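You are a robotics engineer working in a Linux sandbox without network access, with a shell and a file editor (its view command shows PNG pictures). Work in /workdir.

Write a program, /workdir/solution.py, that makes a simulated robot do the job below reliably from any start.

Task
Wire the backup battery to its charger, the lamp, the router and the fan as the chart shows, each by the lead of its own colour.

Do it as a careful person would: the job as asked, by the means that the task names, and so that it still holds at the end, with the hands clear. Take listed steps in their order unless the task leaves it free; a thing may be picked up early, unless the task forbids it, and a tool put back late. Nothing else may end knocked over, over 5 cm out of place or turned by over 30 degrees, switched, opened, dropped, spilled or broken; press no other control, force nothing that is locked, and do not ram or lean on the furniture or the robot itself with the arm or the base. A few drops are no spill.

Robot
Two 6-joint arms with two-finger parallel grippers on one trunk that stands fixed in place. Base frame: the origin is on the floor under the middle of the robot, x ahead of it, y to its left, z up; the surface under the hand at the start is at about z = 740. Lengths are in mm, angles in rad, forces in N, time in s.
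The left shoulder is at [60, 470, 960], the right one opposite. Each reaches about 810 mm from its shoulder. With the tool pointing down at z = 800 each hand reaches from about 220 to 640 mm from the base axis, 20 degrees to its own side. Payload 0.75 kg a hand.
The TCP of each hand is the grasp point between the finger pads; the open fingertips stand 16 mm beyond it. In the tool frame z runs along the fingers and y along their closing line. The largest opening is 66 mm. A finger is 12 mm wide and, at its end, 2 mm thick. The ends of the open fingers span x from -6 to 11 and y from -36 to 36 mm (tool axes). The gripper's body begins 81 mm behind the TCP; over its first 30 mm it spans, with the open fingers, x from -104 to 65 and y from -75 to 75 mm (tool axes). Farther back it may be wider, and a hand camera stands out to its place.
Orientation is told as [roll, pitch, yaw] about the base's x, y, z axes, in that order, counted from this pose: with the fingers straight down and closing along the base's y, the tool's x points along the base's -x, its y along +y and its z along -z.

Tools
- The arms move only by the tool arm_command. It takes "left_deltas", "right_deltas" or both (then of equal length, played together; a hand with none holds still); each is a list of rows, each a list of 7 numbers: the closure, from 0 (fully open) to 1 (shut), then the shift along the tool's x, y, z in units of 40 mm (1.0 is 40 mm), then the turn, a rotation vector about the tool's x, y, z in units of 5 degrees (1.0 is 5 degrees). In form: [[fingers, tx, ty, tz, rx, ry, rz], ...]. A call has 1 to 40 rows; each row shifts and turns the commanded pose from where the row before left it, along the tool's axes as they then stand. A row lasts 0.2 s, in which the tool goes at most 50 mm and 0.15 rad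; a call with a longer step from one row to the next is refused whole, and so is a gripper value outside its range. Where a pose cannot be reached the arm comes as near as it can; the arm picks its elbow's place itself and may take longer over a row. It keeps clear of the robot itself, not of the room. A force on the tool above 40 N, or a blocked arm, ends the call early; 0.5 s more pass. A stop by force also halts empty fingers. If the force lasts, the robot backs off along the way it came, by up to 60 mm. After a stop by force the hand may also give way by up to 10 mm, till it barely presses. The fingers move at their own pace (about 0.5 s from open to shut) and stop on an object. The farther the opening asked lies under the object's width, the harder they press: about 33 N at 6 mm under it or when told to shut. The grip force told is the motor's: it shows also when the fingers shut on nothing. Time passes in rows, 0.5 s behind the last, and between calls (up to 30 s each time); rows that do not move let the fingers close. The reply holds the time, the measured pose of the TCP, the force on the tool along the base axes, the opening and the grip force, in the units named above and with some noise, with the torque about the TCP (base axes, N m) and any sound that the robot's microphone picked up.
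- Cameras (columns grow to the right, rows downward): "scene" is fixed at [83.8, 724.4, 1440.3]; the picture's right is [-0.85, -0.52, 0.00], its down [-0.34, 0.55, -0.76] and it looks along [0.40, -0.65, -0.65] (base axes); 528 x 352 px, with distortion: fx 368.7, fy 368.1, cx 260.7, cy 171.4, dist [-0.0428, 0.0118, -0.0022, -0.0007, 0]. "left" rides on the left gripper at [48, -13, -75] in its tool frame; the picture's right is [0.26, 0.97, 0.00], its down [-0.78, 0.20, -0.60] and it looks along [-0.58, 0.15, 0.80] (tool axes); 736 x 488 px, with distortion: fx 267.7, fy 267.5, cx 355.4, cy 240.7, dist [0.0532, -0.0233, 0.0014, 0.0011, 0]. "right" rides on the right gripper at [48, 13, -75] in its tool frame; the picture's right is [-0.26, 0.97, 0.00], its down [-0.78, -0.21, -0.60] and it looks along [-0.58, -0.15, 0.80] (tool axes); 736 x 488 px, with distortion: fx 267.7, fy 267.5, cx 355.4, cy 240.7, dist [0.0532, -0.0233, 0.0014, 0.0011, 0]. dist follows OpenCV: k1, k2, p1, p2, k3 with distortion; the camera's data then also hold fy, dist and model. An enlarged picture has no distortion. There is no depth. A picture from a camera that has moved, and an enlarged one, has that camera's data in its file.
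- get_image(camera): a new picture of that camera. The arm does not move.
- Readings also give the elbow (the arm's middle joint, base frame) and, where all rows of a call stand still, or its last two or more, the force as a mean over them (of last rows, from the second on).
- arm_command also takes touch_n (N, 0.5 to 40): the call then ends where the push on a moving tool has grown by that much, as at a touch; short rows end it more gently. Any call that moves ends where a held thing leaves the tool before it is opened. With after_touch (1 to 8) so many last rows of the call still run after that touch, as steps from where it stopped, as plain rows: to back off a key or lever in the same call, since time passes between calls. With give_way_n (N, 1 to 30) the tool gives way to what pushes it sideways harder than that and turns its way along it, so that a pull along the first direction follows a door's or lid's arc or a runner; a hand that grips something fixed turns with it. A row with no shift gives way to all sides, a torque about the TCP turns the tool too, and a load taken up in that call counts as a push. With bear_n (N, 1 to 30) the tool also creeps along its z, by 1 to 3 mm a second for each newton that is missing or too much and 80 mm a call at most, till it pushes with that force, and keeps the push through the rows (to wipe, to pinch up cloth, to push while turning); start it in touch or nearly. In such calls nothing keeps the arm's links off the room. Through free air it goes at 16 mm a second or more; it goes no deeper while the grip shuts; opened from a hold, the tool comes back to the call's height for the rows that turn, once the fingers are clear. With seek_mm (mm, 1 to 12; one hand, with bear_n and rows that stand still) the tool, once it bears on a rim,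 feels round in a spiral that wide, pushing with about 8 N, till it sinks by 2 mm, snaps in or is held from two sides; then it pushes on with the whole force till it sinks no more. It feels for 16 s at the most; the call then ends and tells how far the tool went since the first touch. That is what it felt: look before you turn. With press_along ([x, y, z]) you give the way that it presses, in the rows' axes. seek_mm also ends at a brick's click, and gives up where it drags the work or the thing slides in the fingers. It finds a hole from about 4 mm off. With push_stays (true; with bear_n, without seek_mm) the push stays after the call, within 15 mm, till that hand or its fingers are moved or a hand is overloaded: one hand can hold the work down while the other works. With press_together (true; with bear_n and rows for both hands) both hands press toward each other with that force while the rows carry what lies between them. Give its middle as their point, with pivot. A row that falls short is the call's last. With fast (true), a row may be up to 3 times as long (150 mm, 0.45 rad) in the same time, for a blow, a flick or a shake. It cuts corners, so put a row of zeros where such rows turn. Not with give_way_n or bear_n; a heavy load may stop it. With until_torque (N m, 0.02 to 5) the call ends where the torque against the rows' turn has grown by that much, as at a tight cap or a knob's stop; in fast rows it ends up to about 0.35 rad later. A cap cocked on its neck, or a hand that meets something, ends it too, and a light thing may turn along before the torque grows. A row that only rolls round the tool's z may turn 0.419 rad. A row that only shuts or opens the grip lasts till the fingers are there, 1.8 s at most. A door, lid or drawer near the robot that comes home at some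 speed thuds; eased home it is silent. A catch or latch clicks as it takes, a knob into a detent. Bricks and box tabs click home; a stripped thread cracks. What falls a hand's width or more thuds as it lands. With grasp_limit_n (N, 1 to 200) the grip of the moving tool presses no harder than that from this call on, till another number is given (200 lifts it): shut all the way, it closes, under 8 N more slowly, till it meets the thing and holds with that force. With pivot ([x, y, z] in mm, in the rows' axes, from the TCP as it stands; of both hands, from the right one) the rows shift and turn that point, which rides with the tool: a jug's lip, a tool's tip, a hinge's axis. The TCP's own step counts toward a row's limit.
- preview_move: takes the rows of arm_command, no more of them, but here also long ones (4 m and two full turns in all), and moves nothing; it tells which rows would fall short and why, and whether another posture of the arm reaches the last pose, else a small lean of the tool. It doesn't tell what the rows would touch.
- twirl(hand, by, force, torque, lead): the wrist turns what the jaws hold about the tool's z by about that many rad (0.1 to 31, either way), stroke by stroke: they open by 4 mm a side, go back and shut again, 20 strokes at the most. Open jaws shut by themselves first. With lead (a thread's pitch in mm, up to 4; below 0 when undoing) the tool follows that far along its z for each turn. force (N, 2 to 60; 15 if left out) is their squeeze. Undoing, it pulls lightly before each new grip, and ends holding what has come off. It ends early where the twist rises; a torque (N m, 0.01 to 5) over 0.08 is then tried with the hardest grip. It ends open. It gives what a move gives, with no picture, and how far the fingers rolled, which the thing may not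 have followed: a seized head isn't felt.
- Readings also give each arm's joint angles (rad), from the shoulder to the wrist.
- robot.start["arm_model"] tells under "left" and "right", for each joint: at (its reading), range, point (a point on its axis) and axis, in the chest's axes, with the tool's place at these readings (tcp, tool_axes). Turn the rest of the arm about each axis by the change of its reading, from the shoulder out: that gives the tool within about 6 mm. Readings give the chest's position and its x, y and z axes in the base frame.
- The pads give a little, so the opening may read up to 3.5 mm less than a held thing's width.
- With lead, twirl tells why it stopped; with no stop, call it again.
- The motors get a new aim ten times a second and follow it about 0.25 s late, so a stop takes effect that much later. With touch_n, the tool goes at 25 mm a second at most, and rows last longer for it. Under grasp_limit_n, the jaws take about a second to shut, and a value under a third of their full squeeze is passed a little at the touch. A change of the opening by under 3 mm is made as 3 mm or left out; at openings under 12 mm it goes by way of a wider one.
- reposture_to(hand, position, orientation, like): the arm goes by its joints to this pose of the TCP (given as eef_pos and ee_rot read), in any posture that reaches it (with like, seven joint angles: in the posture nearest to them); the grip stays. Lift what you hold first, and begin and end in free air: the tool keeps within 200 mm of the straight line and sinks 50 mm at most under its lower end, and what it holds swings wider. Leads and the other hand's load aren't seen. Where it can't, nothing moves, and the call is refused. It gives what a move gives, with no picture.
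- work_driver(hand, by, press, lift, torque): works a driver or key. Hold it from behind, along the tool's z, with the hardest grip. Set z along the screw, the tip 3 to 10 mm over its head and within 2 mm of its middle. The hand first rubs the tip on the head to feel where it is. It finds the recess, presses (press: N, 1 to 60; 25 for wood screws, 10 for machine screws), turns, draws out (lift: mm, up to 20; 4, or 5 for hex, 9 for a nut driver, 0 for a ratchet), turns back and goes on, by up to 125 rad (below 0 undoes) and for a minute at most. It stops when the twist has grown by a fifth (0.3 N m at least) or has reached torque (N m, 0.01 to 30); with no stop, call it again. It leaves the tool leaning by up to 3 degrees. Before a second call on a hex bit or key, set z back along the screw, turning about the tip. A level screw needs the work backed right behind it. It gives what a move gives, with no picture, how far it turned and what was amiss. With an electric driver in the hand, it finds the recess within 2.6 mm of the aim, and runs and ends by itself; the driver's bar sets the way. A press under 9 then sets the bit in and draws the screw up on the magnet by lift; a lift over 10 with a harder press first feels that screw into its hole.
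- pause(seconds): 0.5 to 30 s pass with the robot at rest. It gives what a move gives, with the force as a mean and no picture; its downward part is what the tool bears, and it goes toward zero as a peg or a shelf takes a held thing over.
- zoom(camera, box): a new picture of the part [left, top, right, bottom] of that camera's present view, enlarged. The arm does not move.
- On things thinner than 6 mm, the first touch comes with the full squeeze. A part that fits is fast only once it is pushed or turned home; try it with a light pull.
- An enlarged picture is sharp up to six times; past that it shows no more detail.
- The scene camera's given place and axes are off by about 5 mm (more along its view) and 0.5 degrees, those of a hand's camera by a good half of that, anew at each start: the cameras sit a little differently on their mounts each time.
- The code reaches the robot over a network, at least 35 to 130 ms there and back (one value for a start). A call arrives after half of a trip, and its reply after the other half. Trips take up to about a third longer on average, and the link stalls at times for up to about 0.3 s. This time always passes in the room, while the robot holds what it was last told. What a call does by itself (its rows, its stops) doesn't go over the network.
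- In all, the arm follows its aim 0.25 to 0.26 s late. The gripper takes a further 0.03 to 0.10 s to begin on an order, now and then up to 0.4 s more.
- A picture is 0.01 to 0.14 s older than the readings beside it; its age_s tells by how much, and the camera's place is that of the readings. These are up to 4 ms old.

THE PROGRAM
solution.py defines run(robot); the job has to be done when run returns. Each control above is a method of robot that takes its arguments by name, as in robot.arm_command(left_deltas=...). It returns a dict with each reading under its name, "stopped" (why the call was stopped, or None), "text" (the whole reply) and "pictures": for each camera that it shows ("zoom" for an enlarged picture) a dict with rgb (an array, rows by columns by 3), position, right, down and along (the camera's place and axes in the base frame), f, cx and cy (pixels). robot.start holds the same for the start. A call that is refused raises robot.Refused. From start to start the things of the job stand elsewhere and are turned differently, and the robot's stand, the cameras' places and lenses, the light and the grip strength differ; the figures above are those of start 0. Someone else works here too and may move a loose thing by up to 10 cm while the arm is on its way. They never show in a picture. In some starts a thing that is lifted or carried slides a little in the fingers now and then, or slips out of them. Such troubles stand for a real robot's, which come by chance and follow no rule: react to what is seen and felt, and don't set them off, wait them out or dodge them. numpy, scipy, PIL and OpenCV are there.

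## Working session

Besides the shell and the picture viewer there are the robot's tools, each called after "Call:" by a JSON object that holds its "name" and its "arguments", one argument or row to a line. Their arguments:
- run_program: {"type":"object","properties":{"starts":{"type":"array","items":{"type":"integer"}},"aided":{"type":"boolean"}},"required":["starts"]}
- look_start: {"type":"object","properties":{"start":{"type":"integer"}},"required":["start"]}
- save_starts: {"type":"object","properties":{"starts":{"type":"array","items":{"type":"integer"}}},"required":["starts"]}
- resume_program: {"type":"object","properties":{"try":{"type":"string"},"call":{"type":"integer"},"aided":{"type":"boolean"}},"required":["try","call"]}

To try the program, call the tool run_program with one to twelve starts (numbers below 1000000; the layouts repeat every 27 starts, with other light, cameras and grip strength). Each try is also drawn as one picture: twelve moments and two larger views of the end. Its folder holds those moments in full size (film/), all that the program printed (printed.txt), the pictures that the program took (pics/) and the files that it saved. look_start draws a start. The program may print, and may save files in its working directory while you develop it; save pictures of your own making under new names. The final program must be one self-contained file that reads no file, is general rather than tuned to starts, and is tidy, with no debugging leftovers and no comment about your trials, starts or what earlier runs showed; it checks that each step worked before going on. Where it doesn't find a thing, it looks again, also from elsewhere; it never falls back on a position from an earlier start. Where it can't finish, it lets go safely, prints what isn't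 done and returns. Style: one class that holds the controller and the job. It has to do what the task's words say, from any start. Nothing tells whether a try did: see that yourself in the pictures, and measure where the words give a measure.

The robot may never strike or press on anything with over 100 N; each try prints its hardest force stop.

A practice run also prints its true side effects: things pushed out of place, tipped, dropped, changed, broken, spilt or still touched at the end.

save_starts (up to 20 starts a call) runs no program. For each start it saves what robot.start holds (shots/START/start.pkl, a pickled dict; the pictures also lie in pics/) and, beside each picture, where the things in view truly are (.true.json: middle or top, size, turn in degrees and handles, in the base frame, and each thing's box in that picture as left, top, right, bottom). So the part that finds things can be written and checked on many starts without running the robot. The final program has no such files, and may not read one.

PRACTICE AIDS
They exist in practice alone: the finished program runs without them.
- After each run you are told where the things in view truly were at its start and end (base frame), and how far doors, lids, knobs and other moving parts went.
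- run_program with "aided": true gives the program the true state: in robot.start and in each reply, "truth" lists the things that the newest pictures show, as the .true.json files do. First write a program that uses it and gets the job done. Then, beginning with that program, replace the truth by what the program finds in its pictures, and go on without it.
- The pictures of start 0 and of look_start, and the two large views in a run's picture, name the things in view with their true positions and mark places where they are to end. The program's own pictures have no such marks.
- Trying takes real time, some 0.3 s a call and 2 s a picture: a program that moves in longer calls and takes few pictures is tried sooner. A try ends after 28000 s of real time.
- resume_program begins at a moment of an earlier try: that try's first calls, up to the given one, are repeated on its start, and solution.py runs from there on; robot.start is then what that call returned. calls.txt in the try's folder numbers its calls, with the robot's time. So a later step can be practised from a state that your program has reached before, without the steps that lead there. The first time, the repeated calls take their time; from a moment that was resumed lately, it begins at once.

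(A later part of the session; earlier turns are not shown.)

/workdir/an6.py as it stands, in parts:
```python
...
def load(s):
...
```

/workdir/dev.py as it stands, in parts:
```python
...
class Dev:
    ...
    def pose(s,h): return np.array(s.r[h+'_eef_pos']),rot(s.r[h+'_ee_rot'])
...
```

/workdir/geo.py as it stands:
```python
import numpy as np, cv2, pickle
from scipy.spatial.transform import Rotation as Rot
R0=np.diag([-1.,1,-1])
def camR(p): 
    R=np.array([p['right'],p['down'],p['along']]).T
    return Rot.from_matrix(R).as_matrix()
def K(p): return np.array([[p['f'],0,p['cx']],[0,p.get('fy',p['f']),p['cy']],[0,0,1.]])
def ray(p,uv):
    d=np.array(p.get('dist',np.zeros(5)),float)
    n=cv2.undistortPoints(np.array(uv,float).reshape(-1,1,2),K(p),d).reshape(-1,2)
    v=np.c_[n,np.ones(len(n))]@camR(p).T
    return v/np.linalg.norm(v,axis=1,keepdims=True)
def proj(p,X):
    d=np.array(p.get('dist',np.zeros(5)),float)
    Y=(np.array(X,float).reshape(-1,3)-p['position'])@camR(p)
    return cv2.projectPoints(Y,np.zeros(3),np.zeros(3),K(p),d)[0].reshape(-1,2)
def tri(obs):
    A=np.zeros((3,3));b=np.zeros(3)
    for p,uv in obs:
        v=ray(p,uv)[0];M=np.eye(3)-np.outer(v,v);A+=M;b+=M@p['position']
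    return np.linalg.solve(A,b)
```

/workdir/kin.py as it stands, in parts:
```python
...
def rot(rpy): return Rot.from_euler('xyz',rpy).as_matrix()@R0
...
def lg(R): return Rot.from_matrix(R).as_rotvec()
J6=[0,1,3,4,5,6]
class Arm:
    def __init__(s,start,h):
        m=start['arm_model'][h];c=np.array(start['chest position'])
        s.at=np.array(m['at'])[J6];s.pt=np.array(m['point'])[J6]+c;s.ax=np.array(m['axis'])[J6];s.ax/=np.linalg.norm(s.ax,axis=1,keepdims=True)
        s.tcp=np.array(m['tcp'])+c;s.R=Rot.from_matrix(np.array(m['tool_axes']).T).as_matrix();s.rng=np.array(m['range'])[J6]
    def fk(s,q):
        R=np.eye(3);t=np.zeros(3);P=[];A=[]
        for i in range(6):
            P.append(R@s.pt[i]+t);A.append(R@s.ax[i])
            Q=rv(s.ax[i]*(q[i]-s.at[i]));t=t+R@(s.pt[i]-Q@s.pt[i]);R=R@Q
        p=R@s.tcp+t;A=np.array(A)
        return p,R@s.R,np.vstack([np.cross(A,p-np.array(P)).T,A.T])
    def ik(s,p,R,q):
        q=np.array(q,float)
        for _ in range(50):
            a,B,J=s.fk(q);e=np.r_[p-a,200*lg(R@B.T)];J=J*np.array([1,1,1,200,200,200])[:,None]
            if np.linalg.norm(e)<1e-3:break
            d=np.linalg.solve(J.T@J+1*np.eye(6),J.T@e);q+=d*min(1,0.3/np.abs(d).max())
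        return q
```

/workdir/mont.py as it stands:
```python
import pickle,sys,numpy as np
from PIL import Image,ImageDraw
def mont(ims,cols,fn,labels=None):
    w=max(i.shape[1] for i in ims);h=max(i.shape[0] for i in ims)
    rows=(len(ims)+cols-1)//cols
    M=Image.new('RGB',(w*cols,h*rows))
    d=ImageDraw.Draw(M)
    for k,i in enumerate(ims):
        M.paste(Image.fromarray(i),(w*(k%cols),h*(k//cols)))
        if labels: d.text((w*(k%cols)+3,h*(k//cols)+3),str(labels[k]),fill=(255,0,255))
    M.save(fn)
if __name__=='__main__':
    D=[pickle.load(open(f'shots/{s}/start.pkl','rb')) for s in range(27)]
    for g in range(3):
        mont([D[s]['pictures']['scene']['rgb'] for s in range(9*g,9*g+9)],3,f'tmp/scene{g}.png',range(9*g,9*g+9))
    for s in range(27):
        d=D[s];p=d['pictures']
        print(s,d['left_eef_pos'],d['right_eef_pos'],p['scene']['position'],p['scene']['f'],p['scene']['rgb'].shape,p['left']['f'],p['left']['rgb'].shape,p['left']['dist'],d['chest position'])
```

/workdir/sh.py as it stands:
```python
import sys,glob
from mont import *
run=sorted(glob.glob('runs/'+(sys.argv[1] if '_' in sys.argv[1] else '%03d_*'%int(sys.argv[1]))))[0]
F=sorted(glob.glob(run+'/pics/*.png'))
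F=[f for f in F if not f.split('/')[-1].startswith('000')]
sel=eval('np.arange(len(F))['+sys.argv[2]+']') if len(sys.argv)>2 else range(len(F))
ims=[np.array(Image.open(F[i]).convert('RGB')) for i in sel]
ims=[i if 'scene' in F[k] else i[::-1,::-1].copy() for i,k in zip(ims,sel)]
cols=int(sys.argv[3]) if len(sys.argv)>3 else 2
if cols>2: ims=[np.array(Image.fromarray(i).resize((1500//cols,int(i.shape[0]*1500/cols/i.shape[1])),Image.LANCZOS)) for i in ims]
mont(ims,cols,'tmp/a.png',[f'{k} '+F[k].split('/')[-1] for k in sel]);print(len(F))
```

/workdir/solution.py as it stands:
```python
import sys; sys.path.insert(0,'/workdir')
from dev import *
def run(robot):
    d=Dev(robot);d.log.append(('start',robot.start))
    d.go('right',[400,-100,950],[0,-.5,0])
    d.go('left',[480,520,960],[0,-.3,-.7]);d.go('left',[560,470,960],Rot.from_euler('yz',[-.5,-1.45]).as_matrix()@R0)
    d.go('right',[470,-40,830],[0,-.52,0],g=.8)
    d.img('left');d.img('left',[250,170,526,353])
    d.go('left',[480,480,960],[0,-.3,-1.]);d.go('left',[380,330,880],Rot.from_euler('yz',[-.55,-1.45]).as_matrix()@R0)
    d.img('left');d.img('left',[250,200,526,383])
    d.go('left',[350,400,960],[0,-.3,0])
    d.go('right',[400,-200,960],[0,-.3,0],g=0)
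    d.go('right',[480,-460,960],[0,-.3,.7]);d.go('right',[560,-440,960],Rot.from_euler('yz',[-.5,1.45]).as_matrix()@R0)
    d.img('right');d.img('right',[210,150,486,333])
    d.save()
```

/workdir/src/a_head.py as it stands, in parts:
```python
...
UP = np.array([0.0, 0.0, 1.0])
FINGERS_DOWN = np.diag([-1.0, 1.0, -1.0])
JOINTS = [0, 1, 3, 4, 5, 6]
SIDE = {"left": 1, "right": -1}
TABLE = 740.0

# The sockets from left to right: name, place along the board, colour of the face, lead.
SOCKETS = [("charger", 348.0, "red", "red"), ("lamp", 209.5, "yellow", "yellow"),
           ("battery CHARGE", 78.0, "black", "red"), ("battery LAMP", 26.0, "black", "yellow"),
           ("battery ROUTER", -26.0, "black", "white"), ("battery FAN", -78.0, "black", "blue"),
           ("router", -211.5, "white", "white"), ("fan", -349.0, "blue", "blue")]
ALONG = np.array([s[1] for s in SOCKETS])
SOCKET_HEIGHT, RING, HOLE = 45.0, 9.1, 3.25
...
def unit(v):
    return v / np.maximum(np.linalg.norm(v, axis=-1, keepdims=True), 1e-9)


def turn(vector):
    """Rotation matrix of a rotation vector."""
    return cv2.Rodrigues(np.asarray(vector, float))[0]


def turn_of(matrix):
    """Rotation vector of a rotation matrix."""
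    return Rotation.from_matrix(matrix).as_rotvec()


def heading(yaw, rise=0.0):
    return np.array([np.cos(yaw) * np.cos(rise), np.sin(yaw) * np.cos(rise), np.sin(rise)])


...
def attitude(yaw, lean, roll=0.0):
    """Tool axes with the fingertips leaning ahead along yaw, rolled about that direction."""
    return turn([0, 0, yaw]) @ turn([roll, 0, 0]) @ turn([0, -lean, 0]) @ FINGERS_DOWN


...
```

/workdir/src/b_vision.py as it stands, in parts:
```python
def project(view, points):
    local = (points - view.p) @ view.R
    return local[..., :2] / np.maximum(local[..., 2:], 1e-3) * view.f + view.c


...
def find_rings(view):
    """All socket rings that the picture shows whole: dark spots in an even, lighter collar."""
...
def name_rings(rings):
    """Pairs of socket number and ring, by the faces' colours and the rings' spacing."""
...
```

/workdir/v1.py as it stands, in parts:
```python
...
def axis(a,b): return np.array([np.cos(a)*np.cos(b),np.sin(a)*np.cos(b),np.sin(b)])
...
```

View /workdir/tmp/a.png

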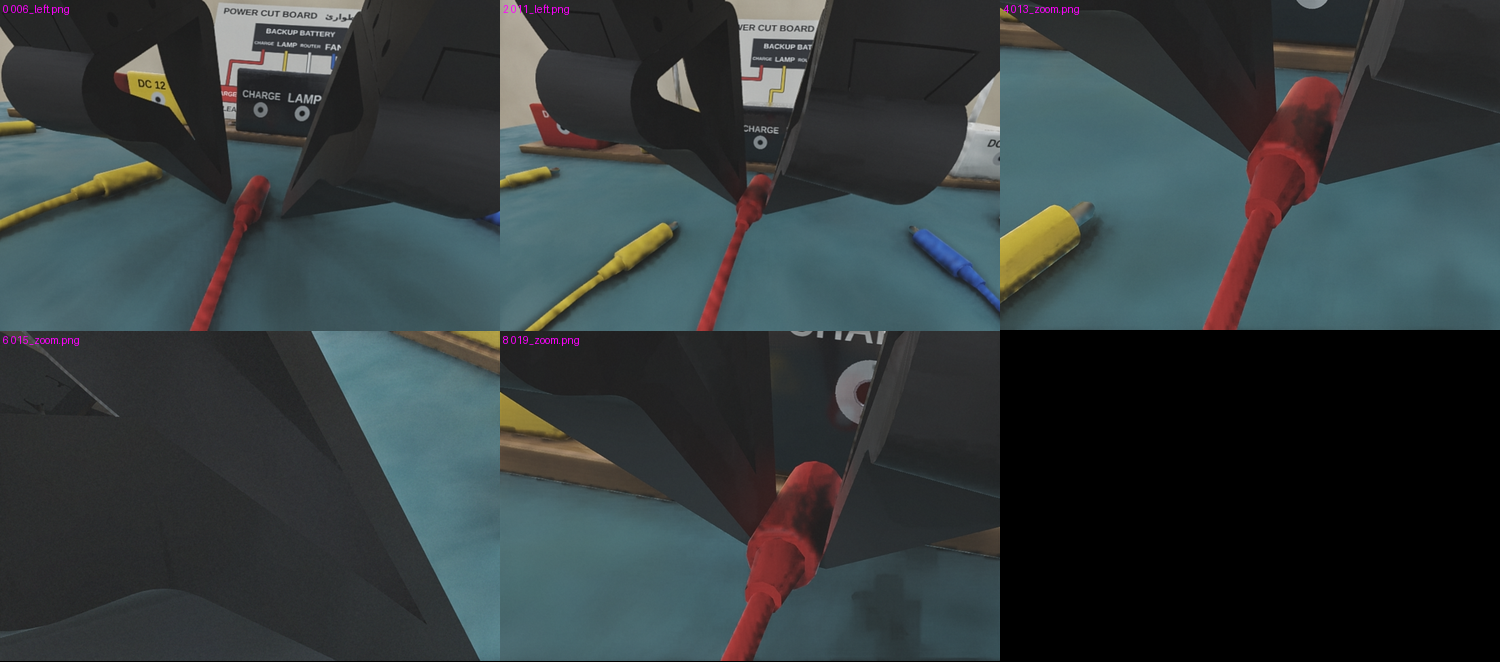

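```bash
cd /workdir && cat runs/007_start0/solution.py; cat an7.py; python sh.py 8_start9 "::2" 4 2>/dev/null; ls runs; sed -n 1,12p runs/007_start0/calls.txt
```

```text
import sys; sys.path.insert(0,'/workdir')
from dev import *
def run(robot):
    d=Dev(robot);h='left';A=d.A[h]
    def show(t=''):
        p,R=d.pose(h);print(t,d.cmd[h][0],p,np.degrees(lg(R@d.cmd[h][1].T)),d.r.get(h+'_mean force',d.r[h+'_wrist_force']),d.r[h+'_opening'],d.r[h+'_finger_force'],d.r['text'].count('sound'))
    R=rot([0,-0.52,-0.07])
    d.go('right',[400,-30,850],[0,-0.3,1.0])
    d.go(h,[378,146,800],R,g=0.55)
    d.go(h,[378,143,770],R);show()
    d.go(h,[378,143,755],R);show();d.img(h)
    d.go(h,[378,143,755],R,g=1,hold=4);show();d.img(h)
    d.go(h,[390,143,820],R);show();d.img(h)
    d.img(h,[280,120,464,242]);d.img(h,[250,90,526,273])
    p=d.img('right');u=proj(p,d.pose(h)[0])[0];d.img('right',[u[0]-92,u[1]-61,u[0]+92,u[1]+61])
    R=rot([0,-0.52,0.04])
    d.go(h,[470,168,800],R);show()
    d.go(h,[495,168,778],R);show();d.img(h);d.img(h,[250,120,526,303])
    d.save()
from r1 import *
from kin import Arm,rot,rv,lg,J6
from mont import mont
L=pickle.load(open('runs/009_start0/log.pkl','rb'));S=L[0][1];A={h:Arm(S,h) for h in('left','right')}
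Z={'left':np.r_[np.radians([-0.02,-0.61,-0.15]),-3.69,-1.01,-1.99,np.radians([0.79,0.34,0.01,-3.12,2.1,0.45])],'right':np.r_[np.radians([-0.16,-0.53,0.14]),-2.06,1.55,2.25,np.radians([0.74,-0.31,0.33,-0.33,1.19,0.84])]}
B=np.array([543.12,88.49,783.65]);n=heading(np.radians(1.9));e=np.array([-n[1],n[0],0]);up=np.array([0,0,1.])
def true(h,r):
    p,R=np.array(r[h+'_eef_pos']),rot(r[h+'_ee_rot']);q=A[h].ik(p,R,np.array(r[h+'_joint angles'])[J6]);return p,R,*A[h].fk(q+Z[h][6:])[:2]
ims=[]
for k in L[1:]:
    if k[0]=='go':r=k[1];continue
    h=k[2];v=mkview(list(k[1]['pictures'].values())[0]);p,R,t,T=true(h,r);Q=T@rv(Z[h][:3])@R.T
    v.p=t+T@Z[h][3:6]+Q@(v.p-p);v.R=Q@v.R;im=v.rgb.clip(0,255).astype(np.uint8)
    def line(a,b,c):
        if min((a-v.p)@v.R[:,2],(b-v.p)@v.R[:,2])>20: cv2.line(im,*[tuple(np.round(x).astype(int)) for x in project(v,np.array([a,b]))],c,1)
    if len(ims) in(0,1,4,5):
        for al in([210] if h=='left' else [-349]):
            for dd in(0,20,40,60,80):line(B+e*al+n*dd,B+e*al+n*dd+up*200,(255,0,0) if dd==0 else (0,255,0))
            for dd in range(0,201,40):line(B+e*al+up*dd,B+e*al+n*80+up*dd,(0,255,0))
    else:
        _,_,t,T=true('right',r)
        for x in range(-120,81,40):line(t+T@[x,0,0],t+T@[x,0,-200],(255,0,0) if x==0 else (0,255,0))
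        for z in range(0,-201,-40):line(t+T@[-120,0,z],t+T@[80,0,z],(0,255,0))
    ims.append(im[::-1,::-1].copy())
mont(ims,2,'tmp/a.png')
002_start1
004_start0
005_start0
006_start0
007_start0
008_start0
008_start17
008_start22
008_start9
009_start0
1 2.8 s arm_command
2 5.6 s arm_command
3 7.0 s arm_command
4 8.2 s arm_command
5 8.3 s get_image
6 10.1 s arm_command
7 10.2 s get_image
8 11.8 s arm_command
9 11.9 s get_image
10 12.0 s zoom
11 12.1 s zoom
12 12.2 s get_image
```

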